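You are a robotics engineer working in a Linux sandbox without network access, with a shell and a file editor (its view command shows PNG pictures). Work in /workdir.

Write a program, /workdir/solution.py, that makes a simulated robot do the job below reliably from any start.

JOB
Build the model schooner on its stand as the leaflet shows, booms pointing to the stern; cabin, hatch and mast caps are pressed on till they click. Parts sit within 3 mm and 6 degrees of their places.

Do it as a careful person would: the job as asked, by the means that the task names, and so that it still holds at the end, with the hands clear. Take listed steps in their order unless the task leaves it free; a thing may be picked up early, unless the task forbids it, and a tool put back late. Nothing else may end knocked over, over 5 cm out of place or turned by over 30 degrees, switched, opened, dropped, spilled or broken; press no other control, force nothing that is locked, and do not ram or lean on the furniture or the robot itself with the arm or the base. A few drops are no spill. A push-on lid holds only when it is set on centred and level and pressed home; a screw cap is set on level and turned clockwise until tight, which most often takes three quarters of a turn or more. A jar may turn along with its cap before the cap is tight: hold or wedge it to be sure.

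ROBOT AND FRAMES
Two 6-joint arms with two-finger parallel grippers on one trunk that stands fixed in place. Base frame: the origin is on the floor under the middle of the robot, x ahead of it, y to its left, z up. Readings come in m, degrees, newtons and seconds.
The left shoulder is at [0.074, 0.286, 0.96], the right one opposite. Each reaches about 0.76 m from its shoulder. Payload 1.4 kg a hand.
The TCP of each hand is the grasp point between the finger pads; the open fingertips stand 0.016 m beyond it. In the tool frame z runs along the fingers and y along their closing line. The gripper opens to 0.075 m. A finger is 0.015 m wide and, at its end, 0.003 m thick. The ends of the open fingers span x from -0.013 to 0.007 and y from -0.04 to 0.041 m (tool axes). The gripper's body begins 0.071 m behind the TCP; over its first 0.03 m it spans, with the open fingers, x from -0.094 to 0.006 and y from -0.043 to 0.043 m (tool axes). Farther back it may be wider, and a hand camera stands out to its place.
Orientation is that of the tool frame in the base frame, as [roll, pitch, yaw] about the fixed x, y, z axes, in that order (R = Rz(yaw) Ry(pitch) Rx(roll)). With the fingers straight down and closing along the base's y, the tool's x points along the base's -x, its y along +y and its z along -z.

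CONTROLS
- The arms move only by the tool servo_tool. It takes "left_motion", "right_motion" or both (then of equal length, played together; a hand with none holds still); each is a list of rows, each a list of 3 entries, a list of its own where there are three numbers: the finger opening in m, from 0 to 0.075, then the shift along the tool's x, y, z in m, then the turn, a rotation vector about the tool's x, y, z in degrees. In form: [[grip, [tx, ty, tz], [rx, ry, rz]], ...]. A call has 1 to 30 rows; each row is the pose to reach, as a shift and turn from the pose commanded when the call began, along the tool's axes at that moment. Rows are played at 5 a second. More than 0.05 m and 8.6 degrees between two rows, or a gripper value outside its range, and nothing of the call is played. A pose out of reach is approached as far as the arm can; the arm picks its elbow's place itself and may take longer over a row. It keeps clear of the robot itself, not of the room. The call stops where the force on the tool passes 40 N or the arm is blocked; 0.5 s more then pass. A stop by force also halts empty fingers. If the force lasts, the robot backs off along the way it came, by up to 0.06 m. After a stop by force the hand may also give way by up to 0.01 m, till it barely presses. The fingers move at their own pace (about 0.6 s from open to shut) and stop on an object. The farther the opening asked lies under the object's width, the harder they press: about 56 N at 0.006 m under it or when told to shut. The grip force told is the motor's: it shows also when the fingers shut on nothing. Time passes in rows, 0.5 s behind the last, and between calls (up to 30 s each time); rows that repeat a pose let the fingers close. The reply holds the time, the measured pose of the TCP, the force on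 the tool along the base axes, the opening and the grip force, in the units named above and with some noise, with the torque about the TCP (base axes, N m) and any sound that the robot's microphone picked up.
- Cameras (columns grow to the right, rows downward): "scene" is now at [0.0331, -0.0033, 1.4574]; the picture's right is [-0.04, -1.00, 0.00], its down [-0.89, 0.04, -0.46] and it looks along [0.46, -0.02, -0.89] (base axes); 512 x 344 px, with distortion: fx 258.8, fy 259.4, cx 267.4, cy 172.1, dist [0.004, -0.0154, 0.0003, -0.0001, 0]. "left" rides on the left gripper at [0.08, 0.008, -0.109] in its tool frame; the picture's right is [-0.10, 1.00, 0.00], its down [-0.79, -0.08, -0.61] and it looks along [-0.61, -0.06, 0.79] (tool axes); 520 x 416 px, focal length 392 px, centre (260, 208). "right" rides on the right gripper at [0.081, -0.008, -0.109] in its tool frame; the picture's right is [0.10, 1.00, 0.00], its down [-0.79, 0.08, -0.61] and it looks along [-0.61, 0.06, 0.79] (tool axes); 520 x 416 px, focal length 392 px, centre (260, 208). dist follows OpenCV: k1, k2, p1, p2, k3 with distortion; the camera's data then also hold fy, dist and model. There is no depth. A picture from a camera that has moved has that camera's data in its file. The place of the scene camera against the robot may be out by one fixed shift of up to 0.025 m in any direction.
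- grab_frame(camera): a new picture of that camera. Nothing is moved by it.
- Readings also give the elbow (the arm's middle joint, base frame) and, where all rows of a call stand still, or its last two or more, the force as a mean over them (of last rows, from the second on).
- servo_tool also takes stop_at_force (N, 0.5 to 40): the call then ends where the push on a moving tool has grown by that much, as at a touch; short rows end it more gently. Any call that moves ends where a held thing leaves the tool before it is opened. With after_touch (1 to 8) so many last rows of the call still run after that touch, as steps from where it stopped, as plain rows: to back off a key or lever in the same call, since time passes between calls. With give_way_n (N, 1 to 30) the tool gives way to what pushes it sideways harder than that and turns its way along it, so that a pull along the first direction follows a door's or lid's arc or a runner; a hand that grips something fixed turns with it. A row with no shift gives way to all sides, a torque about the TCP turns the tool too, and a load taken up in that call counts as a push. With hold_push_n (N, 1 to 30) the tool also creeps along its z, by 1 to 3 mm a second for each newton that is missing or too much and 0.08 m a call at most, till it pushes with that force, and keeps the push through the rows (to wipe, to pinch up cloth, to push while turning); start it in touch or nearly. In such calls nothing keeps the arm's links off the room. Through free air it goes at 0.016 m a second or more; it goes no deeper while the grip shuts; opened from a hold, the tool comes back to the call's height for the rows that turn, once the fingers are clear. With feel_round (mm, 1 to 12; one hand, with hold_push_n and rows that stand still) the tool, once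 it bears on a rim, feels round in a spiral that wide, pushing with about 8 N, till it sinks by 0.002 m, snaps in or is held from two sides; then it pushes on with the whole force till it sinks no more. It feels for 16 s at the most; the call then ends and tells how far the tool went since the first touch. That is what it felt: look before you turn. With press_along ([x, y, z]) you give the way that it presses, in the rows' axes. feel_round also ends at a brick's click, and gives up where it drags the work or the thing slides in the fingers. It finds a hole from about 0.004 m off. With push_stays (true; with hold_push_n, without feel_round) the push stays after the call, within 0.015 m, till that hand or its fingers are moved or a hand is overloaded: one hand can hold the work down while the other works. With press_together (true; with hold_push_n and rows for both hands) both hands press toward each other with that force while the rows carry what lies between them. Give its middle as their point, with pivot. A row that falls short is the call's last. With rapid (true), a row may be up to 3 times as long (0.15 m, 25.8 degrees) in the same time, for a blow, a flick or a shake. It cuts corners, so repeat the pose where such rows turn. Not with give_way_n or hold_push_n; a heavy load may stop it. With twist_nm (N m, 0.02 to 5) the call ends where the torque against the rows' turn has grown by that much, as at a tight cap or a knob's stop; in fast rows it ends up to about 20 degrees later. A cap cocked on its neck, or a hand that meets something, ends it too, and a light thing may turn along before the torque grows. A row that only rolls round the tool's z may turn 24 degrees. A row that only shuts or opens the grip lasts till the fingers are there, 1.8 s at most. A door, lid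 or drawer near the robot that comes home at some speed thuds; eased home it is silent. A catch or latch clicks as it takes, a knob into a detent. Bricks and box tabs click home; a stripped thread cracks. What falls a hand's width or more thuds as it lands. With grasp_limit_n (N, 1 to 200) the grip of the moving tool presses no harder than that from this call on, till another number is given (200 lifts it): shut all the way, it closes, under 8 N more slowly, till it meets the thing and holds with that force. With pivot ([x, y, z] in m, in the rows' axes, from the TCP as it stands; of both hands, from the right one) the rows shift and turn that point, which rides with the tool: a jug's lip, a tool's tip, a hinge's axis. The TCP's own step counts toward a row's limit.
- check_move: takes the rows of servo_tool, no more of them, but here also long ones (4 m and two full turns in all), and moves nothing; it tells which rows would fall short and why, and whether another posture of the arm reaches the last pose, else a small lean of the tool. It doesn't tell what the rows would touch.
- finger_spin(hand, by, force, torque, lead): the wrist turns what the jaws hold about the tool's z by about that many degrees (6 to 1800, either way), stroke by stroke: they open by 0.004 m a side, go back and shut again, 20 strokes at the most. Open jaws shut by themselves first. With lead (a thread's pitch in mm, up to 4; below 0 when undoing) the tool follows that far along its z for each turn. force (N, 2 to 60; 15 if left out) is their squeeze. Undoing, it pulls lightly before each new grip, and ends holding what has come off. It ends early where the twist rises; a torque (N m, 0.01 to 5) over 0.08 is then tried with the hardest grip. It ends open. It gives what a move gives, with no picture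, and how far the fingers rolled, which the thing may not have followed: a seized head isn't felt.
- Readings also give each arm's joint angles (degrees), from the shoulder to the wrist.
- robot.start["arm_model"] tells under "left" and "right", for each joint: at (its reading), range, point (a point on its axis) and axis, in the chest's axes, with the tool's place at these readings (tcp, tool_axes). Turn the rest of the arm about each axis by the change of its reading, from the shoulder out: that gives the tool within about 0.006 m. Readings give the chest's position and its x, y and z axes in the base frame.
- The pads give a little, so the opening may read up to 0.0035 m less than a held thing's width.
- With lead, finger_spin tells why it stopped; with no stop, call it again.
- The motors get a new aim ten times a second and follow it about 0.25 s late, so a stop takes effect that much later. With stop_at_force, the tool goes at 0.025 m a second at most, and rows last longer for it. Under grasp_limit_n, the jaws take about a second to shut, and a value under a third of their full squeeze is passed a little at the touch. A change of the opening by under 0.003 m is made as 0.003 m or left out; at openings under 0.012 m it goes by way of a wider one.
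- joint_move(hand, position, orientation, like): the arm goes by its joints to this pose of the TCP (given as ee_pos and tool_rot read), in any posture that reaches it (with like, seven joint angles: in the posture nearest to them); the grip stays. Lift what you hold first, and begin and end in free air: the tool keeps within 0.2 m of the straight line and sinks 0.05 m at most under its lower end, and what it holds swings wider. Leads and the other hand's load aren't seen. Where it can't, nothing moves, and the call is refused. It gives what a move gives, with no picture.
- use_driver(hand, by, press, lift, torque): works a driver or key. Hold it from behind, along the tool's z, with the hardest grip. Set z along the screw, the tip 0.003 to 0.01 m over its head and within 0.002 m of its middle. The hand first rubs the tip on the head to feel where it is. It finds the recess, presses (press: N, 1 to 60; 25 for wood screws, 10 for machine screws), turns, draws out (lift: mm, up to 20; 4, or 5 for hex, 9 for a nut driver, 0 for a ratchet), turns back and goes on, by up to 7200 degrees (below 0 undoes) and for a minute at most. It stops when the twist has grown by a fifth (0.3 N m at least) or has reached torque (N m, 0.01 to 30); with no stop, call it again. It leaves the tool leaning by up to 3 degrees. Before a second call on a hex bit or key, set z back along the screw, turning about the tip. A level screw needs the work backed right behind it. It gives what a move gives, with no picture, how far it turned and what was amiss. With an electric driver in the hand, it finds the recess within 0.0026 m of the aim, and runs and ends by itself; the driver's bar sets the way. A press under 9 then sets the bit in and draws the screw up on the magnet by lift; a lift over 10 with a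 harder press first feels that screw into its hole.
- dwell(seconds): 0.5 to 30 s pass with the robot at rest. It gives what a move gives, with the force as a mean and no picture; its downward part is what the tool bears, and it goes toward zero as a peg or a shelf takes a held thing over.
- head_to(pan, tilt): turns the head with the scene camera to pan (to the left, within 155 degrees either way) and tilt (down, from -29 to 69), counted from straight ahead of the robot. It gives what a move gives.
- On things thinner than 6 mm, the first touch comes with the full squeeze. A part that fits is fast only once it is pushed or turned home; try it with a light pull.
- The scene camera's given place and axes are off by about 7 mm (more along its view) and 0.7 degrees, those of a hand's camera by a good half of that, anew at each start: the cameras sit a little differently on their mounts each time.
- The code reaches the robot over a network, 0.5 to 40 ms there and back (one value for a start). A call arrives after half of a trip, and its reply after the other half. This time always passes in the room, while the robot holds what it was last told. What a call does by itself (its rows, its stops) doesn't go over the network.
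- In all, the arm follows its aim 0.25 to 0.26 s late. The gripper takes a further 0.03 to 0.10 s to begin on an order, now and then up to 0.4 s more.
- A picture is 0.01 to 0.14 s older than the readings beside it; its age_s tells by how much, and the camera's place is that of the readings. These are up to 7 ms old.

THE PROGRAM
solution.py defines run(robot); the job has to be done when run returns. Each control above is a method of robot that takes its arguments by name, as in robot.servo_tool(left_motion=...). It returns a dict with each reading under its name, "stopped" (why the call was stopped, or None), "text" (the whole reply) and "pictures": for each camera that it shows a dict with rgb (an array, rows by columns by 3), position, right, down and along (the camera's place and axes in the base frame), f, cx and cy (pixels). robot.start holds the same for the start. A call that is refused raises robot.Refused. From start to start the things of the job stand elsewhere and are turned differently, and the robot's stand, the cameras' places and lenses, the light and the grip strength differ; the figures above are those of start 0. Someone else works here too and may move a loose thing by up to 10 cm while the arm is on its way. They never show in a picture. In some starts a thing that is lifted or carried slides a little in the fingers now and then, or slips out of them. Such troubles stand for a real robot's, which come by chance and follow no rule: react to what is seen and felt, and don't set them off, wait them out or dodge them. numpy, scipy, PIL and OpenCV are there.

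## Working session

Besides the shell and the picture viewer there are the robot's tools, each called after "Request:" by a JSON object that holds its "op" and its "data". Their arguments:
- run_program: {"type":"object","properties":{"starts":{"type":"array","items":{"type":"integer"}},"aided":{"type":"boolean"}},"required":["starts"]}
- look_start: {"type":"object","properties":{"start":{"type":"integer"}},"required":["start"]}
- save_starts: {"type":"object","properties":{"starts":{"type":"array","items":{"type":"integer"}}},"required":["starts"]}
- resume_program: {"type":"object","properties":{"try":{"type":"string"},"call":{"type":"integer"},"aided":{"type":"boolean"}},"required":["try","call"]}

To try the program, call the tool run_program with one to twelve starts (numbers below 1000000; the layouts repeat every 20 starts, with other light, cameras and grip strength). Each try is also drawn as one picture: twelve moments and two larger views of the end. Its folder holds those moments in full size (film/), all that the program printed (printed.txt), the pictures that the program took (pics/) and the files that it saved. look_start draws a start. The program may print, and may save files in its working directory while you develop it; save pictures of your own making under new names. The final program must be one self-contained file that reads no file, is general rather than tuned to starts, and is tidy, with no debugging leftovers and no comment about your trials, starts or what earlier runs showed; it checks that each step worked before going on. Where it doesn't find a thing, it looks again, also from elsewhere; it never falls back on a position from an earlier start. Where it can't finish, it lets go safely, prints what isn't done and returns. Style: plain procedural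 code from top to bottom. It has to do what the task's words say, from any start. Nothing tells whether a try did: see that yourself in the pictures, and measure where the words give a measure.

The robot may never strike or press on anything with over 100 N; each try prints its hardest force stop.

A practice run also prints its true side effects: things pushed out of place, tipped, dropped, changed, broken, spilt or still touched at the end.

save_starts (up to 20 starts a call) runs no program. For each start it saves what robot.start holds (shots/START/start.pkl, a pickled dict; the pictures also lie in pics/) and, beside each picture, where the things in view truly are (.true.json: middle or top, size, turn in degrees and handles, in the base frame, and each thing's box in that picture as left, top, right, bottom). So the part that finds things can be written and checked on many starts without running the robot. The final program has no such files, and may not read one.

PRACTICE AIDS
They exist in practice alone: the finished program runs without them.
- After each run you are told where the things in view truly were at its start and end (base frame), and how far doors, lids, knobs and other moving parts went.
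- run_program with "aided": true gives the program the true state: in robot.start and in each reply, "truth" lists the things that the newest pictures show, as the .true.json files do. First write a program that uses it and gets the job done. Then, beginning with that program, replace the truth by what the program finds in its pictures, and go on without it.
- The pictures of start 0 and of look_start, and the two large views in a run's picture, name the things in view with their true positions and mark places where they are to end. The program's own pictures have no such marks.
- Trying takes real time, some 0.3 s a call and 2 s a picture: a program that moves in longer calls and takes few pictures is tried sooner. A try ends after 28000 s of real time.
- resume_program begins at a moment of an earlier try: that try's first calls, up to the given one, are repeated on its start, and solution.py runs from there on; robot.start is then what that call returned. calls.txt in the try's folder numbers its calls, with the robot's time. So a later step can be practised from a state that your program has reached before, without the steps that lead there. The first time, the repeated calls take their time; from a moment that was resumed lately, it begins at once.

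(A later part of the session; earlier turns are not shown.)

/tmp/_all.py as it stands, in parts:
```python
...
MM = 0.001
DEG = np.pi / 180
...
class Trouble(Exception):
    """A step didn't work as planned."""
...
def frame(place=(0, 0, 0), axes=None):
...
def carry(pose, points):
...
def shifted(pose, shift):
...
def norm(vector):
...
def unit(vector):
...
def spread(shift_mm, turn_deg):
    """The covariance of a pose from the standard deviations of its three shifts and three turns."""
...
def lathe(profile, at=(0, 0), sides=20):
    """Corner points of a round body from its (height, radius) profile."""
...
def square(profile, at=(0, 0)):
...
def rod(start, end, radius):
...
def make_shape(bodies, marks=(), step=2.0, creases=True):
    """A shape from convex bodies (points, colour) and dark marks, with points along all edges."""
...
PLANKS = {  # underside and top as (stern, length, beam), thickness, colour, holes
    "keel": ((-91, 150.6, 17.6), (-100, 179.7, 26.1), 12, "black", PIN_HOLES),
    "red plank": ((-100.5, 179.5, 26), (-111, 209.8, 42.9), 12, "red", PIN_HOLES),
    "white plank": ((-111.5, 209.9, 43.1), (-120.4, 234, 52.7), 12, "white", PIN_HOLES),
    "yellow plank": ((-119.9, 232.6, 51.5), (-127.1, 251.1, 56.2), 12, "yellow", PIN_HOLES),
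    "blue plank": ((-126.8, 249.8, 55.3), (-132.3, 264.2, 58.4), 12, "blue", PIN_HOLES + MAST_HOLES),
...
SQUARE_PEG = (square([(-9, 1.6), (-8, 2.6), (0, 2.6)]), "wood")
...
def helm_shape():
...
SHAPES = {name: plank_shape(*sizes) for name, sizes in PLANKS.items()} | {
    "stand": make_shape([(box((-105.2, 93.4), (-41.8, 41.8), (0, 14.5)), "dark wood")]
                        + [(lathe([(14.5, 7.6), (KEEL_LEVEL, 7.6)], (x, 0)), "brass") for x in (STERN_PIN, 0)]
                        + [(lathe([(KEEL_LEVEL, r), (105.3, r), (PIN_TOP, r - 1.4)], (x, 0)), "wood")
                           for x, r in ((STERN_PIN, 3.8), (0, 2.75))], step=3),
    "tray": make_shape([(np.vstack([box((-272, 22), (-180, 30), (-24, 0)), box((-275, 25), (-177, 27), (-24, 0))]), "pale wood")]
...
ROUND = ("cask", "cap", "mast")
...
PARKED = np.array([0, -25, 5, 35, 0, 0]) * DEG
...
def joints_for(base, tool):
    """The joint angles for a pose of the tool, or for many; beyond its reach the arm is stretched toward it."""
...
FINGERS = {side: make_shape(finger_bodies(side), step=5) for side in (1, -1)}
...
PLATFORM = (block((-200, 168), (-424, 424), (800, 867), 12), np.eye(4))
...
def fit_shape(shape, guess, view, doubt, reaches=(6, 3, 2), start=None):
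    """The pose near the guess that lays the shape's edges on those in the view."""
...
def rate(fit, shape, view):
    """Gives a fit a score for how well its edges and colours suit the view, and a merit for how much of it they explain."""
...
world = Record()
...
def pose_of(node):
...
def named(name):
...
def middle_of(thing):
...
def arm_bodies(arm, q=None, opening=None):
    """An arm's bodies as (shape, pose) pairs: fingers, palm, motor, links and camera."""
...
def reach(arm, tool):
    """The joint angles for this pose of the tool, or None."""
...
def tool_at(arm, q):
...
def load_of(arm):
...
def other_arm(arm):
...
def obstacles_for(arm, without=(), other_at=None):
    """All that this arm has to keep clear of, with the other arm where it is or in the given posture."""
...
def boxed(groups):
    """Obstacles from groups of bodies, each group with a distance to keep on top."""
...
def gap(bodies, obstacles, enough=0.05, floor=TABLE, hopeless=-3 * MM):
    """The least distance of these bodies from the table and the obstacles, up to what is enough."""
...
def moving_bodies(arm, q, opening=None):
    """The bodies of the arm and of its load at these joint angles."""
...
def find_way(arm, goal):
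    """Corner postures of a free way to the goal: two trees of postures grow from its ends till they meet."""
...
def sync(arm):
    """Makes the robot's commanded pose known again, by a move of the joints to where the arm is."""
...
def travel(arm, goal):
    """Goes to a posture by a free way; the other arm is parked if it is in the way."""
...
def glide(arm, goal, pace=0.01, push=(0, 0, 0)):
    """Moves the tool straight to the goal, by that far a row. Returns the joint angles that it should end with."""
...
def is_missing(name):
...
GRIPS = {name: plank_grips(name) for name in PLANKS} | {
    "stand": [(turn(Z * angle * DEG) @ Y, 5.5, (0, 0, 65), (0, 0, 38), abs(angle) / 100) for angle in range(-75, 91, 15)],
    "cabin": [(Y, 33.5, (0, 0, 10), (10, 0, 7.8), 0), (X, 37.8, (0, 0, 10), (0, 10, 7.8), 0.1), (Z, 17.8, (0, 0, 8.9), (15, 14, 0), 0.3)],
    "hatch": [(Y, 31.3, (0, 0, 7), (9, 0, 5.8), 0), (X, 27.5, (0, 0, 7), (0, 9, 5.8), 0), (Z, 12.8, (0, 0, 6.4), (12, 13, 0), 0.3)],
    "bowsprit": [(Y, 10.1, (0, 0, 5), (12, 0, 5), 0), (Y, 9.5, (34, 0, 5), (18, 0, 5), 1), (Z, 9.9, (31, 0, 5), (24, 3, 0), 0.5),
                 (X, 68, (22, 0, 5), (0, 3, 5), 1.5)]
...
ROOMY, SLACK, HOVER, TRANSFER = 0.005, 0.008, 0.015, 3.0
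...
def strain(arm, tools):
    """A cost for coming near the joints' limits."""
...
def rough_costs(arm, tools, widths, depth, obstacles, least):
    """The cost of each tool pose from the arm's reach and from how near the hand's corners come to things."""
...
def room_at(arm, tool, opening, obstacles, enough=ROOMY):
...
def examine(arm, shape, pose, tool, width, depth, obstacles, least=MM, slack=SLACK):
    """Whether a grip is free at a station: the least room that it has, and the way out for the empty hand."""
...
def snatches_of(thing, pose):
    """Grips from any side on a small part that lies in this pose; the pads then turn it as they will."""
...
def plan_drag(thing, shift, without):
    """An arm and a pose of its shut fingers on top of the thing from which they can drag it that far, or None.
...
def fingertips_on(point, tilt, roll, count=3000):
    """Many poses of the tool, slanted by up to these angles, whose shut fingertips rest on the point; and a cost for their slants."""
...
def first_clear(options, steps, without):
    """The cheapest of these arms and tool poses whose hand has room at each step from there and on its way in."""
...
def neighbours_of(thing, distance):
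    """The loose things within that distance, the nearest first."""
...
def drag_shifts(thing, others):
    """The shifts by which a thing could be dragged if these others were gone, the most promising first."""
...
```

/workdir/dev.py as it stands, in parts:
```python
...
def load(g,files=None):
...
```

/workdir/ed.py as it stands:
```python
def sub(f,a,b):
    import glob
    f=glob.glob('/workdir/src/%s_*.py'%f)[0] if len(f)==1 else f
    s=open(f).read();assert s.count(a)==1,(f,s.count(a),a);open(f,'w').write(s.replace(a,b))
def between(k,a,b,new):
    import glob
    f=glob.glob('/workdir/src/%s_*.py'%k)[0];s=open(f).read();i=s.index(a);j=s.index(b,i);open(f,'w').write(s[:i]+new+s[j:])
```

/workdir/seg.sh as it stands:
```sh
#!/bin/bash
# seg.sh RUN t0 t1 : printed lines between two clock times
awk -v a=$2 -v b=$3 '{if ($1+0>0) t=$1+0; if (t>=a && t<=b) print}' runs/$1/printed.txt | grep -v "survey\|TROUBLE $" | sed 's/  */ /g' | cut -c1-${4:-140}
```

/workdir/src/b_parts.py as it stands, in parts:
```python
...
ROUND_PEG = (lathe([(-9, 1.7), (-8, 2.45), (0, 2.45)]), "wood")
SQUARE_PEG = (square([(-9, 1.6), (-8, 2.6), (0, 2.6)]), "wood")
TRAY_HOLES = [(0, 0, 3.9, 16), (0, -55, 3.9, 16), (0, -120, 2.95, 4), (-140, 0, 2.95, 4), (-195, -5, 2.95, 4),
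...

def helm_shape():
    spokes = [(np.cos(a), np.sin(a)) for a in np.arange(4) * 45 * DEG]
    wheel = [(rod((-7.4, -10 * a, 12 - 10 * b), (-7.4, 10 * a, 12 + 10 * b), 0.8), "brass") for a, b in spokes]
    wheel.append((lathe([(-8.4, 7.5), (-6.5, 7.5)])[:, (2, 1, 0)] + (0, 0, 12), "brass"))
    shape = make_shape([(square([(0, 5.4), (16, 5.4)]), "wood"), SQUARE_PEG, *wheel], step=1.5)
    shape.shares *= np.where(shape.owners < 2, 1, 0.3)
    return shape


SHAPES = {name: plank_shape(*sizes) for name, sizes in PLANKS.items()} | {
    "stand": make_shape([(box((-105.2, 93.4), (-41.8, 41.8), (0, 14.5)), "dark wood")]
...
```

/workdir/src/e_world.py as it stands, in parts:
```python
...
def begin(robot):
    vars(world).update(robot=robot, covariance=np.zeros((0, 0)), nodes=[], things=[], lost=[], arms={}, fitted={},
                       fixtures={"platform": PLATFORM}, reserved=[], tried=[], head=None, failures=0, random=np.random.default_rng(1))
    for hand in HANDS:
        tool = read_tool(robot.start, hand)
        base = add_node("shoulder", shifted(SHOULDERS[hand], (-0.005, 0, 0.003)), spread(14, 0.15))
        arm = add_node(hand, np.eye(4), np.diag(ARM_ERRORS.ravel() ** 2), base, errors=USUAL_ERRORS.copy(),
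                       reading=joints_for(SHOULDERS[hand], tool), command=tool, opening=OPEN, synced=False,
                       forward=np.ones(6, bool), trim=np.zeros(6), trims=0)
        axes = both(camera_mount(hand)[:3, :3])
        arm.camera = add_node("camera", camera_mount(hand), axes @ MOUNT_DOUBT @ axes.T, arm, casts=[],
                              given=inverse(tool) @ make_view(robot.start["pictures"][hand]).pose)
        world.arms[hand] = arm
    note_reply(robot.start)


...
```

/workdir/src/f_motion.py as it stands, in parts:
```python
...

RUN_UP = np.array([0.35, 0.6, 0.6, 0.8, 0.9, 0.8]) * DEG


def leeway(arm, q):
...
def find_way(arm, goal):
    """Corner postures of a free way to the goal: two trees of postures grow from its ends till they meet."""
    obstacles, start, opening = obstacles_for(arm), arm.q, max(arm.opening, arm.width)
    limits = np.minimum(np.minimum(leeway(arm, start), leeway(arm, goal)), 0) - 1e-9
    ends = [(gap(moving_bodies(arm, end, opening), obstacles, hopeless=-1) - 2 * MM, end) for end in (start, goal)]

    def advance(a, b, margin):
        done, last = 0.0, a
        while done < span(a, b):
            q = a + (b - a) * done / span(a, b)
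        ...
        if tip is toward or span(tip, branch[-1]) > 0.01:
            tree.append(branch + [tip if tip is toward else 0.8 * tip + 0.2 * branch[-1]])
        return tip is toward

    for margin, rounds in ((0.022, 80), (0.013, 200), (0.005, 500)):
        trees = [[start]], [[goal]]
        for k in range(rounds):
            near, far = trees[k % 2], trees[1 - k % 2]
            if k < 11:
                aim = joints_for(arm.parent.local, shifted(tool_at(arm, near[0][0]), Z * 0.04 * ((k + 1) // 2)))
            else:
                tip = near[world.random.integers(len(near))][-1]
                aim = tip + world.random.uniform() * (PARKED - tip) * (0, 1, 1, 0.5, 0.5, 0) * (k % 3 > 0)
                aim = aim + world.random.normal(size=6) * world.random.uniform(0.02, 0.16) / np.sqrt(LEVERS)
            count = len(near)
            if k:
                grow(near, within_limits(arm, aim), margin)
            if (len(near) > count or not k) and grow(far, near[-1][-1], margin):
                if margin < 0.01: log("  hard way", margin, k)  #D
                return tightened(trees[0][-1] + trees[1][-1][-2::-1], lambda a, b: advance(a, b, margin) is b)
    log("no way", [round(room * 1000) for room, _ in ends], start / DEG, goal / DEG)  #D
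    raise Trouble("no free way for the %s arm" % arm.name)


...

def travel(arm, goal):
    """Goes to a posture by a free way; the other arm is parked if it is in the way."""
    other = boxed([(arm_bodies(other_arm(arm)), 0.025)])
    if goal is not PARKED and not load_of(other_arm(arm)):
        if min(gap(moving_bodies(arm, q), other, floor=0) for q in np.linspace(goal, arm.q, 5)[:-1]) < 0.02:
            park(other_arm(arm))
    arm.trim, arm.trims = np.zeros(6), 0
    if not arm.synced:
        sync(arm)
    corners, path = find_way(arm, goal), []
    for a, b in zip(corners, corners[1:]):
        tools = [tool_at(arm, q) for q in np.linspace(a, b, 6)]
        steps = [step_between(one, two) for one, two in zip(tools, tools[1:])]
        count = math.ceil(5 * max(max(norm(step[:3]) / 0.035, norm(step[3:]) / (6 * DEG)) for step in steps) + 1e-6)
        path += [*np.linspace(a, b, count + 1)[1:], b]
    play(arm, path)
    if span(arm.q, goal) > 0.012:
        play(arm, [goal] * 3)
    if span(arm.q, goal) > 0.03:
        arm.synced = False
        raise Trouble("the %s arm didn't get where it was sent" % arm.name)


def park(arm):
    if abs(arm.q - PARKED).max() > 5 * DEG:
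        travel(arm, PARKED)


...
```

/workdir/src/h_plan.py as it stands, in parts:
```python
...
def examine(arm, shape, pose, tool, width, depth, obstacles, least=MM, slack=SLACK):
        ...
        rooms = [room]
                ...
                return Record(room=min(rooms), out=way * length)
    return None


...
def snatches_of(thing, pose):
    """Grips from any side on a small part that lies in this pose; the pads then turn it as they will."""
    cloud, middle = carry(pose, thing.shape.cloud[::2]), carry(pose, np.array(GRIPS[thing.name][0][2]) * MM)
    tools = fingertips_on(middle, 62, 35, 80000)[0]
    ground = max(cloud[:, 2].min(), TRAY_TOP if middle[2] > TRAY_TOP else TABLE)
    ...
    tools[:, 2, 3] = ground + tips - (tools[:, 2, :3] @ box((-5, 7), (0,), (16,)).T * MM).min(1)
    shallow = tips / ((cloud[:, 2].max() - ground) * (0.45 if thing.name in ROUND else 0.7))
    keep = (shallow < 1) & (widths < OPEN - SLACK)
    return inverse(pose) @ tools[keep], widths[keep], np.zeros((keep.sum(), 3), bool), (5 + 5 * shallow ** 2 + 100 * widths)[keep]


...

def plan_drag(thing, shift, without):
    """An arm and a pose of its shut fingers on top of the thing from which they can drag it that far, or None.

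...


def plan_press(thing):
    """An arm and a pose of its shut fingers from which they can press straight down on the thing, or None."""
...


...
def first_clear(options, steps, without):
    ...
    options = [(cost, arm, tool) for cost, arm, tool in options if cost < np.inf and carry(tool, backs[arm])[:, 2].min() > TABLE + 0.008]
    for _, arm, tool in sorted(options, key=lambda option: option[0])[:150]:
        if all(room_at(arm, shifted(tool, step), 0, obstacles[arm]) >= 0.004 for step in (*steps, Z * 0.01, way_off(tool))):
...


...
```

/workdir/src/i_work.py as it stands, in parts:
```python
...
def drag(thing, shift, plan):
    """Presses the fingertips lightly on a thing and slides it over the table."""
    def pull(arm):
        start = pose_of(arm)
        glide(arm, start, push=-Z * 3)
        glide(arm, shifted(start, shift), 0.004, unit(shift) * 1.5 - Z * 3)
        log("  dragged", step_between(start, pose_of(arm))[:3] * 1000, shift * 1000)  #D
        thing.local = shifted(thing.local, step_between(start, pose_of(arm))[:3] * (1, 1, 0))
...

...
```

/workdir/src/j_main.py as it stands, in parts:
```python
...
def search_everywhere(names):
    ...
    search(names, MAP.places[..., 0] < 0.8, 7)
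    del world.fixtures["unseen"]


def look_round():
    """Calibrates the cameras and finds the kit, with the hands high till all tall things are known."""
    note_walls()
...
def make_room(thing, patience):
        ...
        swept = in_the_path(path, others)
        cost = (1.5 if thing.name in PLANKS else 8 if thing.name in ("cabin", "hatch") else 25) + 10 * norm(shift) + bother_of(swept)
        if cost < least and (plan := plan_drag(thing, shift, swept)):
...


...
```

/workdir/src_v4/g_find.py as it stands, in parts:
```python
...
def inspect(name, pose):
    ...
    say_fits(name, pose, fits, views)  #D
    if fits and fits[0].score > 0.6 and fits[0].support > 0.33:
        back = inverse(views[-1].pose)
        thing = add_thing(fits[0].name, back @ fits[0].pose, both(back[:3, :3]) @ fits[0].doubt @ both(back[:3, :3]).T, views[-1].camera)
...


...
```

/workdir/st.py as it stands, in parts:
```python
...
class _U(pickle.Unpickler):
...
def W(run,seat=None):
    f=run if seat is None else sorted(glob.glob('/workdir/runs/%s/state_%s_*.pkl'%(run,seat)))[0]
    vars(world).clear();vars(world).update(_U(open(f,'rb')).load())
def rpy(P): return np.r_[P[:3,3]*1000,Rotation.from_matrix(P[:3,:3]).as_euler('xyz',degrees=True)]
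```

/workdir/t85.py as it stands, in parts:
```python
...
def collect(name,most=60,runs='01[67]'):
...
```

View /workdir/v/a.png

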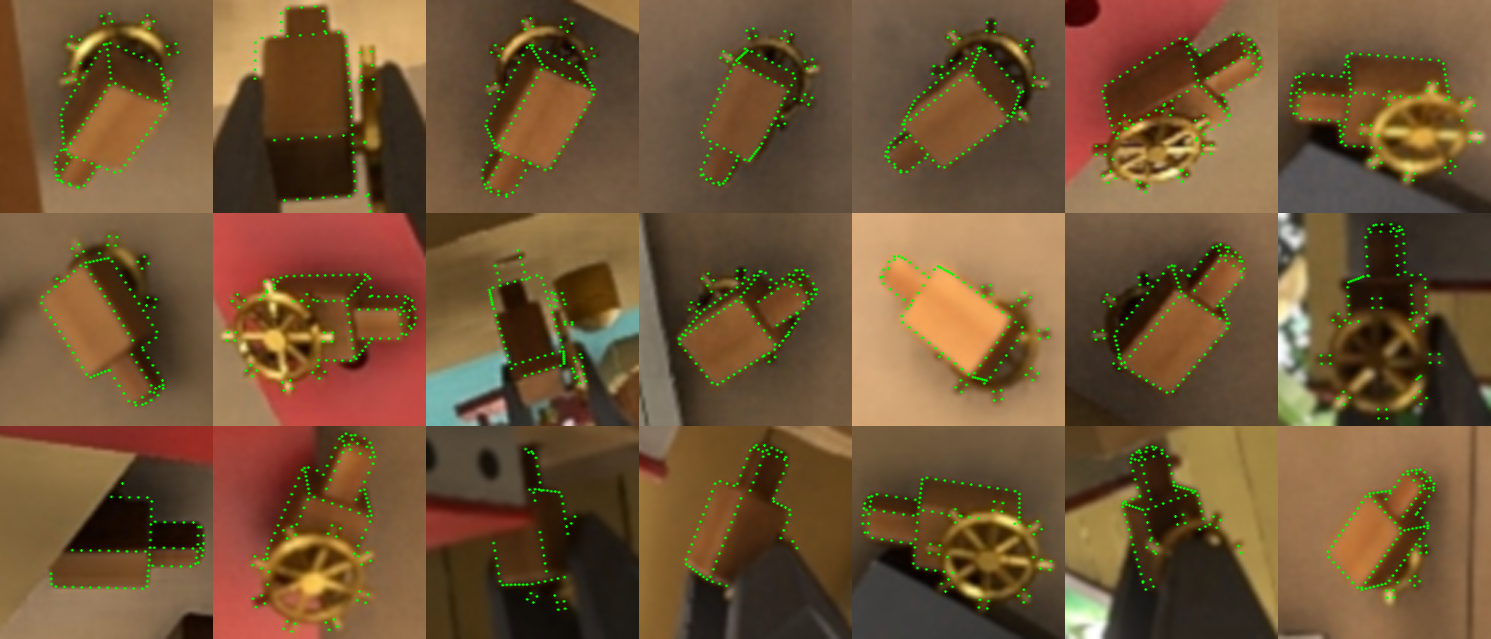

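```bash
cd /workdir; export OMP_NUM_THREADS=1 OPENBLAS_NUM_THREADS=1; python - <<'E'
from ed import *
between('b','def helm_shape():','SHAPES = {','''def helm_shape():
    spokes = [10.8 * np.array((0, np.cos(a), np.sin(a))) for a in np.arange(4) * 45 * DEG]
    wheel = [(rod((-7.6, 0, 12.4) - spoke, (-7.6, 0, 12.4) + spoke, 0.7), "brass") for spoke in spokes]
    wheel.append((lathe([(-8.6, 7), (-8, 7.6), (-7.2, 7.6), (-6.6, 7)])[:, (2, 1, 0)] + (0, 0, 12.4), "brass"))
    shape = make_shape([(square([(0, 5.4), (16.4, 5.4)]), "wood"), SQUARE_PEG, *wheel], step=1.5)
    shape.shares *= np.where(shape.owners < 2, 1, 0.4 * (shape.kinds == 0))
    return shape


''')
sub('b','SQUARE_PEG = (square([(-9, 1.6), (-8, 2.6), (0, 2.6)]), "wood")','SQUARE_PEG = (square([(-8.8, 2.5), (0, 2.6)]), "wood")')
E
cat > t86.py <<'E'
from t85 import *
import re
D=collect('helm');sh=SHAPES['helm'];F=[rate(fit_shape(sh,P,v,spread(1.5,5),(3,2,2)),sh,v) for v,P,*_ in D];print(np.mean([(f.support,f.score,f.merit,f.count) for f in F],0).round(2).tolist())
L=pickle.load(open('v/layouts.pkl','rb'));R={True:[],False:[]}
for f in sorted(glob.glob('runs/01[567]*/printed.txt')):
    n=int(f.split('start')[1][:3])%20;T=open(f).read().split(' site ')[0]
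    for m in re.finditer(r'inspect ([a-z ]+) \[(.*?)\] (?:#\d+ )+([a-z ]+) ([\d.]+)/([\d.]+)/([-\d]+)',T):
        p=np.array(m[2].split(),float)/1000;ok=any(m[3].split()[-1] in t['name'] and norm(t['centre'][:2]-p[:2])<.02+SHAPES[m[3]].radius for t in L[n])
        R[ok].append((float(m[5]),float(m[4]),int(m[6]),m[3][:5],f[14:17]))
print(len(R[True]),sorted(R[True])[:16]);print(len(R[False]),sorted(R[False])[::-1][:26])
E
python t86.py
```

```text
[0.49, 0.71, 19.81, 66.18]
264 [(0.2, 0.17, -13, 'large', '198'), (0.3, 0.22, -8, 'large', '176'), (0.4, 0.28, 2, 'cask', '185'), (0.43, 0.29, 3, 'large', '198'), (0.45, 0.21, -8, 'hatch', '164'), (0.45, 0.21, -1, 'cabin', '186'), (0.46, 0.35, 7, 'cask', '165'), (0.47, 0.18, 9, 'cabin', '186'), (0.47, 0.3, 10, 'cabin', '176'), (0.48, 0.36, 3, 'cask', '149'), (0.51, 0.18, 5, 'cabin', '166'), (0.51, 0.23, 12, 'cabin', '166'), (0.51, 0.26, 2, 'helm', '185'), (0.51, 0.41, 11, 'cask', '165'), (0.52, 0.28, 8, 'helm', '185'), (0.52, 0.36, 7, 'cask', '185')]
135 [(1.16, 0.9, 32, 'cap', '183'), (1.14, 0.86, 32, 'cap', '142'), (1.13, 0.85, 32, 'cap', '190'), (1.12, 0.86, 32, 'cap', '173'), (1.12, 0.85, 32, 'cap', '171'), (1.12, 0.84, 32, 'cap', '175'), (1.11, 0.84, 32, 'cap', '184'), (1.1, 0.86, 32, 'cap', '164'), (1.1, 0.84, 32, 'cap', '159'), (1.1, 0.83, 31, 'cap', '183'), (1.1, 0.82, 31, 'cap', '198'), (1.1, 0.8, 30, 'cap', '156'), (1.09, 0.87, 32, 'cap', '190'), (1.09, 0.87, 32, 'cap', '175'), (1.09, 0.81, 31, 'cap', '156'), (1.09, 0.81, 30, 'cap', '157'), (1.09, 0.81, 29, 'cap', '147'), (1.09, 0.8, 30, 'cap', '162'), (1.09, 0.8, 30, 'cap', '162'), (1.09, 0.8, 30, 'cap', '152'), (1.09, 0.8, 30, 'cap', '142'), (1.08, 0.83, 30, 'cap', '154'), (1.08, 0.82, 31, 'cap', '143'), (1.08, 0.81, 29, 'cap', '160'), (1.08, 0.8, 29, 'cap', '186'),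 (1.08, 0.8, 29, 'cap', '143')]
```

```bash
cd /workdir; export OMP_NUM_THREADS=1 OPENBLAS_NUM_THREADS=1; python - <<'E'
from ed import *
sub('t86.py',"R[ok].append","if m[3]!='cap': R[ok].append")
sub('t86.py',"D=collect('helm');","#")
sub('t86.py',"print(len(R[True]),sorted(R[True])[:16]);print(len(R[False]),sorted(R[False])[::-1][:26])","P=lambda l:print(*['%.2f/%.2f/%d %s %s;'%x for x in l]);P(sorted(R[True])[16:42]);P(sorted(R[False])[::-1][:34])")
E
python t86.py; tail -2 /tmp/again.txt | cut -c1-50
```

```text
0.52/0.36/10 cask 181; 0.54/0.24/13 cabin 186; 0.55/0.29/19 cabin 186; 0.55/0.37/9 cask 181; 0.57/0.32/7 cask 141; 0.57/0.32/9 cabin 149; 0.60/0.31/11 helm 185; 0.60/0.38/10 cask 189; 0.61/0.34/13 helm 170; 0.61/0.36/14 helm 187; 0.63/0.36/12 helm 140; 0.63/0.39/15 helm 188; 0.63/0.40/16 helm 181; 0.64/0.36/16 helm 160; 0.64/0.38/16 helm 184; 0.64/0.43/12 cask 161; 0.65/0.34/14 bowsp 188; 0.65/0.38/25 cabin 149; 0.66/0.38/16 helm 186; 0.66/0.41/18 helm 180; 0.67/0.36/23 keel 198; 0.68/0.40/11 cask 147; 0.68/0.40/18 helm 171; 0.68/0.48/20 helm 143; 0.68/0.52/20 helm 183; 0.69/0.41/18 helm 156;
1.00/0.68/68 cabin 176; 1.00/0.66/55 hatch 156; 0.96/0.71/27 cask 178; 0.96/0.61/47 hatch 188; 0.95/0.60/47 hatch 152; 0.94/0.61/51 hatch 176; 0.93/0.61/42 hatch 142; 0.93/0.58/51 hatch 140; 0.93/0.57/67 cabin 175; 0.93/0.57/51 hatch 160; 0.91/0.59/49 hatch 143; 0.90/0.57/46 hatch 148; 0.89/0.57/47 hatch 193; 0.89/0.56/69 cabin 160; 0.89/0.55/48 hatch 159; 0.89/0.54/48 hatch 180; 0.88/0.53/43 hatch 183; 0.88/0.53/43 hatch 173; 0.87/0.53/63 cabin 180; 0.87/0.52/40 hatch 154; 0.86/0.58/37 hatch 162; 0.86/0.51/43 hatch 175; 0.85/0.60/21 cask 198; 0.85/0.55/97 tray 183; 0.85/0.51/41 hatch 186; 0.85/0.50/61 cabin 140; 0.79/0.44/35 hatch 166; 0.76/0.47/72 tray 186; 0.71/0.45/60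 tray 188; 0.61/0.30/15 cabin 166; 0.57/0.25/9 bowsp 148; 0.54/0.36/7 cask 149; 0.49/0.22/1 cask 185; 0.48/0.19/1 cask 185;
1357   #205 over hatch 0.50/0.73/72 s0 deck 0.69/0
1367   slipped
```

```bash
cd /workdir; export OMP_NUM_THREADS=1 OPENBLAS_NUM_THREADS=1; python - <<'E'
from ed import *
sub('g','''    if fits and fits[0].score > 0.6 and fits[0].support > 0.33:
''','''    lenience = 0.04 * min(world.sought.count(name) + (name == "helm"), 3)
    if fits and fits[0].score > 0.6 - lenience and fits[0].support > 0.33 - 0.6 * lenience:
''')
sub('e',"reserved=[], tried=[],","reserved=[], tried=[], sought=[],")
sub('j','''    del world.fixtures["unseen"]


def look_round''','''    del world.fixtures["unseen"]
    world.sought = [name for name in (*world.sought, *names) if is_missing(name)]


def look_round''')
sub('st.py',"vars(world).update(_U(open(f,'rb')).load())","vars(world).update(dict(sought=[])|_U(open(f,'rb')).load())")
E
cat > t84.py <<'E'
from st import *
import collections
for dx in (0,.008):
    W('017_start187','hatch');t=named('hatch')[0]
    for n in world.nodes:
        if n.parent is None: n.local=shifted(n.local,X*dx)
    P=pose_of(t);G,w,l,c=snatches_of(t,P);T=P@G
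    for a in world.arms.values():
        ob=obstacles_for(a,[t,*neighbours_of(t,.25)],PARKED);C=collections.Counter()
        ok=np.flatnonzero(np.isfinite(rough_costs(a,T,w,0,ob,MM)))
        for k in ok:
            q=reach(a,T[k])
            C['cramped' if q is None else 'plat' if gap(arm_bodies(a,q,w[k]+SLACK),boxed([([PLATFORM],.004)]),floor=0)<MM else 'room' if room_at(a,T[k],w[k]+SLACK,ob)<MM else 'out' if not examine(a,t.shape,P,T[k],w[k],0,ob) else 'ok']+=1
        print(dx,len(G),a.name,dict(C))
    for s in drag_shifts(t,neighbours_of(t,.25))[:12]:
        p=plan_drag(t,s,neighbours_of(t,.25));print((s*1000)[:2],p and (p[0].name,np.arcsin(p[1][2,:3])/DEG),end=';')
E
python t84.py
```

```text
0 826 left {'plat': 39}
0 826 right {'plat': 48, 'cramped': 79}
[  0. 140.] ('right', array([ 22.7,  -4.3, -66.9]));[  0. 100.] ('right', array([ 25.9,   1.7, -64. ]));[ 0. 60.] ('right', array([ 22.4,  -6. , -66.7]));[ 95.  164.5] None;[ 0. 30.] None;0.008 859 left {'plat': 41}
0.008 859 right {'room': 3, 'plat': 36, 'cramped': 62}
[  0. 140.] ('right', array([ 20.3,   1.1, -69.7]));[  0. 100.] ('right', array([ 23.8,   0.1, -66.2]));[ 0. 60.] ('right', array([ 20.8,   2.4, -69. ]));[ 95.  164.5] ('right', array([ 20.5,  -4.5, -69. ]));[  0. 190.] ('right', array([ 21.3,  -0.9, -68.7]));[ 0. 30.] ('right', array([ 19.6,   0.7, -70.4]));[ -0. -30.] None;
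```

```bash
cd /workdir; export OMP_NUM_THREADS=1 OPENBLAS_NUM_THREADS=1; cat > e_tmp.py <<'E'
from ed import *
between('h','def plan_drag(','def plan_press','''def fingertips_behind(thing, way):
    """Many poses of the tool whose shut fingertips stand just behind a small part, and a cost for each."""
    cloud = carry(pose_of(thing), thing.shape.cloud)
    tools, slants = fingertips_on(np.array([*cloud.mean(0)[:2], cloud[:, 2].min() + 0.006]), 62, 35)
    fingers = np.vstack([finger.cloud for finger in FINGERS.values()]) @ tools[:, :3, :3].transpose(0, 2, 1) + tools[:, None, :3, 3]
    ahead = np.where(fingers[..., 2] < cloud[:, 2].max() + 0.006, fingers @ way, -np.inf).max(1) - (cloud @ way).min()
    tools[:, :3, 3] -= np.outer(ahead + 0.004, way)
    return tools, slants + 100 * ahead


def fingertips_atop(thing, way):
    """Many poses of the tool whose shut fingertips rest on a plank, and a cost for each; lengthwise it can be drawn by its end."""
    pose, options = pose_of(thing), []
    tops, along = carry(pose, thing.shape.skin[thing.shape.skin[:, 3:6] @ pose[2, :3] > 0.7, :3]), pose[:3, 0] @ way
    for share in (0, 0.35, 0.7) if abs(along) > 0.8 else (0,):
        spot = middle_of(thing) + pose[:3, 0] * np.sign(along) * share * thing.shape.radius
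        tools, slants = fingertips_on(tops[(np.linalg.norm((tops - spot)[:, :2], axis=1) - 3 * tops[:, 2]).argmin()], 62, 25)
        options.append((tools, slants + share))
    return map(np.concatenate, zip(*options))


def plan_drag(thing, shift, without):
    """An arm and a pose of its shut fingers from which they can slide a thing that far, or None."""
    tools, costs = (fingertips_atop if thing.name in PLANKS else fingertips_behind)(thing, unit(shift))
    options = []
    for arm in world.arms.values():
        strains = np.maximum(strain(arm, frame(Z * 0.01) @ tools), strain(arm, frame(shift - Z * 0.003) @ tools))
        options += zip(costs + strains + rough_costs(arm, frame(Z * 0.002) @ tools, 0 * costs, 0, obstacles_for(arm, [thing, *without], PARKED), 0) / 10,
                       itertools.repeat(arm), tools)
    return first_clear(options, (0, shift / 2, shift), [thing, *without])


''')
sub('h','''    shallow = tips / ((cloud[:, 2].max() - ground) * (0.45 if thing.name in ROUND else 0.7))
''','''    shallow = (tips + abs(tools[:, 2, 1]) * width * MM / 2) / ((cloud[:, 2].max() - ground) * (0.55 if thing.name in ROUND else 0.82))
''')
sub('h','''    cloud, middle = carry(pose, thing.shape.cloud[::2]), carry(pose, np.array(GRIPS[thing.name][0][2]) * MM)
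''','''    _, width, middle, *_ = GRIPS[thing.name][0]
    cloud, middle = carry(pose, thing.shape.cloud[::2]), carry(pose, np.array(middle) * MM)
''')
sub('h',"sorted(options, key=lambda option: option[0])[:150]","sorted(options, key=lambda option: option[0])[:400]")
sub('i','''    """Presses the fingertips lightly on a thing and slides it over the table."""
    def pull(arm):
        start = pose_of(arm)
        glide(arm, start, push=-Z * 3)
        glide(arm, shifted(start, shift), 0.004, unit(shift) * 1.5 - Z * 3)
''','''    """Slides a thing over the table: a plank with the fingertips lightly pressed on it, anything else from behind."""
    def pull(arm):
        start, force = pose_of(arm), 3 * (thing.name in PLANKS)
        glide(arm, start, push=-Z * force)
        glide(arm, shifted(start, shift), 0.004, (unit(shift) / 2 - Z) * force)
''')
sub('j','8 if thing.name in ("cabin", "hatch") else 25)','13 if thing.name in ROUND else 8)')
E
python e_tmp.py; python t84.py; echo; python t83.py; tail -3 /tmp/again.txt | cut -c1-100
```

```text
0 638 left {'plat': 12}
0 638 right {'plat': 13, 'cramped': 68}
[  0. 140.] None;[  0. 100.] None;[ 0. 60.] ('right', array([ -6.3, -31.4, -57.8]));[ 95.  164.5] None;[ 0. 30.] None;0.008 645 left {'plat': 17}
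0.008 645 right {'room': 1, 'cramped': 49, 'plat': 8}
[  0. 140.] ('right', array([-21.5,  29.7, -51.9]));[  0. 100.] ('right', array([-15.4, -31.3, -54.3]));[ 0. 60.] ('right', array([ -6.3, -31.4, -57.8]));[ 95.  164.5] None;[  0. 190.] ('right', array([-17.4,  29.1, -55.2]));[ 0. 30.] ('right', array([-14.8, -29.7, -56.1]));[ -0. -30.] ('right', array([ 30.7,  17.8, -53.5]));
017_start184 0 17.5 ['jib', 'mast', 'large gaff'] right [False False False] 28 [-38.7  12.3 -48.7] 1.2
017_start184 0.008 inf [] 0.3
017_start193 0 6.0 [] right [False False False] 29 [-50.2   1.5 -39.8] 0.7
017_start193 0.008 12.1 ['mast'] right [False False False] 27 [-48.4  13.4 -38.5] 0.5
017_start187 0 inf [] 1.6
017_start187 0.008 inf [] 0.9
v/dry/24.pkl 0 11.8 ['mast'] right [False False False] 20 [-43.3  18.7 -40.8] 0.5
v/dry/24.pkl 0.008 inf [] 0.3
v/dry/33.pkl 0 11.4 ['mast'] right [False False False] 21 [-48.1  12.3 -39.3] 0.5
v/dry/33.pkl 0.008 inf [] 0.3
1352   #204 lifted hatch 0.50/0.71/72 s2 n8
1357   #205 over hatch 0.50/0.73/72 s0 deck 0.69/0.90/45 s2 n11 err [ 3 -9  1]
1367   slipped
```

```bash
cd /workdir; python - <<'E'
from ed import *
sub('h',"cloud[:, 2].min() + 0.006]), 62, 35)","cloud[:, 2].min() + 0.006]), 62, 45, 6000)")
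E
grep -B14 -A3 -m1 "no way \[" runs/017_start186/printed.txt | sed 's/  */ /g' | cut -c1-130;  grep "no way \[" runs/017_start186/printed.txt | sed 's/  */ /g' | cut -c1-130 | tail -n +2 | head -4; grep -A6 "SKIPPED" runs/017_start186/printed.txt | sed 's/  */ /g' | cut -c1-130
```

```text
2378 seen [-0.8 1.4 2.3]
2383 run in 0.8 6.3
2386 run in 0.7 6.7
2386 #360 right cask 0.71/0.90/16 s2 deck 0.53/0.60/79 s1 n13 err [ 7 6 -1]
2386 #361 left cask unseen deck 0.42/0.65/44 s1 n6 err [ 7 6 -1]
2386 seen [-0.2 -0.9 6.6]
2391 peck 0 0 [-0.1 -1.1 -7.2]
2391 #362 right cask 0.56/0.75/11 s1 deck 0.63/0.72/85 s2 n13 err [ 7 5 -1]
2391 #363 left cask unseen deck 0.46/0.68/49 s1 n7 err [ 7 5 -1]
2391 seen [-0.1 -1.1 -7.4]
2395 down 0 [ 0.3 -0.5 0.8]
2396 down 1 [ 0. -0.9 -0.9]
2401 #364 check cask 0.53/0.80/28 s8 deck 0.67/0.81/92 s1 n13 err [7 4 1]
2401 #365 check cask unseen deck 0.43/0.61/58 s1 n7 err [7 4 1]
2401 no way [3, 48] [-55. 58. 8.6 -63. 58.2 -3.7] [ 0. -25. 5. 35. 0. 0.]
Trouble: no free way for the left arm
2401 TROUBLE 
2401 no way [3, 48] [-55. 58. 8.6 -63. 58.2 -3.7] [ 0. -25. 5. 35. 0. 0.]
2401 no way [3, 48] [-55. 58. 8.6 -63. 58.2 -3.7] [ 0. -25. 5. 35. 0. 0.]
2401 no way [3, 48] [-55. 58. 8.6 -63. 58.2 -3.7] [ 0. -25. 5. 35. 0. 0.]
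2401 no way [3, 48] [-55. 58. 8.6 -63. 58.2 -3.7] [ 0. -25. 5. 35. 0. 0.]
2401 no way [3, 48] [-55. 58. 8.6 -63. 58.2 -3.7] [ 0. -25. 5. 35. 0. 0.]
2401 SKIPPED port cask
2401 cask left legs 1 value 3.7 width 13.7 tilt 39 to [518. -73.1 837.5]
2443 #366 hover cask 0.54/0.80/34 s4 n11 err [7 4 0]
2446 #367 hover cask 0.54/0.73/33 s3 n11 err [7 4 0]
2449 grip miss [-1.3 0.5 0.2]
2451 grip miss [ 0.1 -0.3 1.2]
2452 width 11.9 of 13.7 moved [ 0.1 0.2 -0.8]
```

```bash
cd /workdir; cat > e_tmp.py <<'E'
from ed import *
sub('f','''            if k < 11:
                aim = joints_for(arm.parent.local, shifted(tool_at(arm, near[0][0]), Z * 0.04 * ((k + 1) // 2)))
''','''            if k < 19:
                tool, (up, back) = tool_at(arm, near[0][0]), ESCAPES[(k - 1) // 2]
                aim = joints_for(arm.parent.local, shifted(tool, Z * up - tool[:3, 2] * back))
''')
sub('f','''0.9, 0.8]) * DEG
''','''0.9, 0.8]) * DEG
ESCAPES = [(0.04, 0), (0.08, 0), (0.12, 0), (0.16, 0), (0.2, 0), (0, 0.03), (0.04, 0.04), (0, 0.08), (0.1, 0.08)]  # up and back
''')
sub('f','''    """Corner postures of a free way to the goal: two''','''    """Corner postures of a free way to the goal, or None: two''')
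sub('f','''    raise Trouble("no free way for the %s arm" % arm.name)
''','''    return None
''')
between('f','def travel(arm, goal):','    for a, b in zip(corners, corners[1:]):','''def travel(arm, goal, alone=False):
    """Goes to a posture by a free way; unless it has to manage alone, the other arm is parked if it is in the way."""
    other = other_arm(arm)
    alone, bodies = alone or load_of(other) or is_parked(other), boxed([(arm_bodies(other), 0.025)])
    if not alone and goal is not PARKED and min(gap(moving_bodies(arm, q), bodies, floor=0) for q in np.linspace(goal, arm.q, 5)[:-1]) < 0.02:
        park(other)
    arm.trim, arm.trims = np.zeros(6), 0
    if not arm.synced:
        sync(arm)
    corners, path = find_way(arm, goal), []
    if not corners and not alone and not is_parked(other):
        travel(other, PARKED, True)
        corners = find_way(arm, goal)
    if not corners:
        raise Trouble("no free way for the %s arm" % arm.name)
''')
sub('f','''def park(arm):
    if abs(arm.q - PARKED).max() > 5 * DEG:
''','''def is_parked(arm):
    return abs(arm.q - PARKED).max() < 5 * DEG


def park(arm):
    if not is_parked(arm):
''')
E
python e_tmp.py; ./seg.sh 017_start189 0 9999 110 | grep -A42 "room helm" | grep -v "#\|grip miss\|run in" | tail -42
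```

```text
1272 room helm 9.0 ['jib', 'mast'] None
1272 mast right legs 1 value 9.3 width 7.5 tilt 87 to [265.4 -1.4 747. ]
1312 slipped mast 1.05 1.16 [-0.1 0.1 -1.7 -0. -0.3 0.1]
1319 width 6.6 of 7.5 moved [-0.5 1.3 -0.1]
1336 put [-0.1 -0.9 1.6 -0.3 0. 0. ]
Trouble: there is no way to move the helm
1340 room helm 4.0 ['jib'] None
1340 jib right legs 1 value 5.2 width 2.2 tilt 6 to [ 417.3 -271.6 763.8]
1357 slipped ARM 0.14 0.65 [ 0.1 0. 0. 0. -0. 0. ]
1357 slipped jib 0.55 0.86 [ 0.4 -0. 4.2 -0.5 2.1 0.6]
Trouble: no room for the fingers at the jib
1357 room helm 4.1 ['jib'] None
1357 room jib 5.3 ['mast'] None
1357 mast left legs 1 value 8.1 width 7.5 tilt 83 to [452.6 392.8 747. ]
1411 width 6.6 of 7.5 moved [ 0.6 -0.6 4.5]
1428 put [-0.5 -0.5 0.7 0.1 -0.1 0.2]
Trouble: there is no way to move the jib
1433 room helm 4.1 ['jib'] None
1433 jib right legs 1 value 5.1 width 10.8 tilt 34 to [ 363.3 -282.8 763.8]
1456 slipped ARM 0.42 0.75 [-0. -0. 0. 0. -0. -0.]
1466 width 9.9 of 10.8 moved [-0.8 0.7 -1.3]
1488 seen [-0. 0.4 7. ]
1494 seen [0.1 0.4 6.9]
1496 slipped jib 0.27 0.81 [-15.4 2.2 -0.6 -0.2 2. -1.8]
1496 seen [-12.6 -5.4 -1.2]
1500 seen [ 0.7 -0.1 5.7]
1503 peck 0 0 [-0.4 -0.6 -5.7]
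1503 seen [-0.5 -0.9 -5.9]
1505 down 0 [ 0.2 -0.5 2.6]
1506 down 1 [-0.2 -1. 1.2]
Trouble: there is no way to move the helm
1512 helm right legs 3 lean value 17.6 width 10.8 tilt 27 to [301.1 315.3 755.2]
1543 width 4.0 of 10.8 moved [1.5 0.6 0.6]
Trouble: the fingers missed the helm
1555 slipped helm 0.41 0.72 [-2. 3.7 0. 0. -0.1 1.7]
1555 helm right legs 3 lean value 21.8 width 10.8 tilt 25 to [336.8 203.8 751.1]
```

```bash
cd /workdir; ps aux | grep -E "again|python" | grep -v grep | head; tail -5 /tmp/again.txt; ls -la /tmp/prof 2>/dev/null; wc -l src/*; ls
```

```text
1350   grip miss [-1.9  4.3 -2.6]
1351   width 30.8 of 31.3 moved [ 2.2 -3.9  2. ]
1352   #204 lifted hatch 0.50/0.71/72 s2 n8
1357   #205 over hatch 0.50/0.73/72 s0 deck 0.69/0.90/45 s2 n11 err [ 3 -9  1]
1367   slipped   217 src/a_geom.py
   116 src/b_parts.py
    87 src/c_arm.py
   208 src/d_vision.py
   357 src/e_world.py
   342 src/f_motion.py
   267 src/g_find.py
   470 src/h_plan.py
   463 src/i_work.py
   434 src/j_main.py
  2961 total
__pycache__
again.py
build.sh
bun2.py
bun3.py
bun4.py
bundle.py
cal1.py
cal2.py
cal3.py
cl.py
dev.py
devlog.py
diag.py
draw.py
dry.sh
dry_solution.py
ds.sh
e1.py
e2.py
e3.py
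e_tmp.py
ed.py
ev2.py
exp.py
exp2.py
exp3.py
exp4.py
exp5.py
exp6.py
exp7.py
exp8.py
extra_models.py
fake.py
fake0.py
fake1.py
fitg.py
jl.py
kin.py
kin_test.py
lg.py
lib0.py
model.py
mont.py
moves.py
oracle.py
pd.py
pics
pk.py
rect.py
rep.py
replay.py
rot.py
rp.py
runs
seg.sh
sh.py
short.py
shots
show.py
shv.py
sl.py
solution.py
src
src_v1
src_v2
src_v3
src_v4
st.py
start0
summ.py
t1.py
t10.py
t11.py
t12.py
t13.py
t14.py
t15.py
t16.py
t17.py
t18.py
t19.py
t2.py
t20.py
t21.py
t22.py
t23.py
t24.py
t25.py
t26.py
t27.py
t28.py
t29.py
t3.py
t30.py
t31.py
t32.py
t33.py
t34.py
t35.py
t36.py
t37.py
t4.py
t40.py
t41.py
t42.py
t43.py
t44.py
t45.py
t46.py
t5.py
t50.py
t51.py
t52.py
t6.py
t60.py
t61.py
t62.py
t7.py
t70.py
t71.py
t72.py
t73.py
t74.py
t75.py
t76.py
t77.py
t78.py
t79.py
t8.py
t80.py
t81.py
t82.py
t83.py
t84.py
t85.py
t86.py
t9.py
top.py
tr.py
v
wmap.py
```

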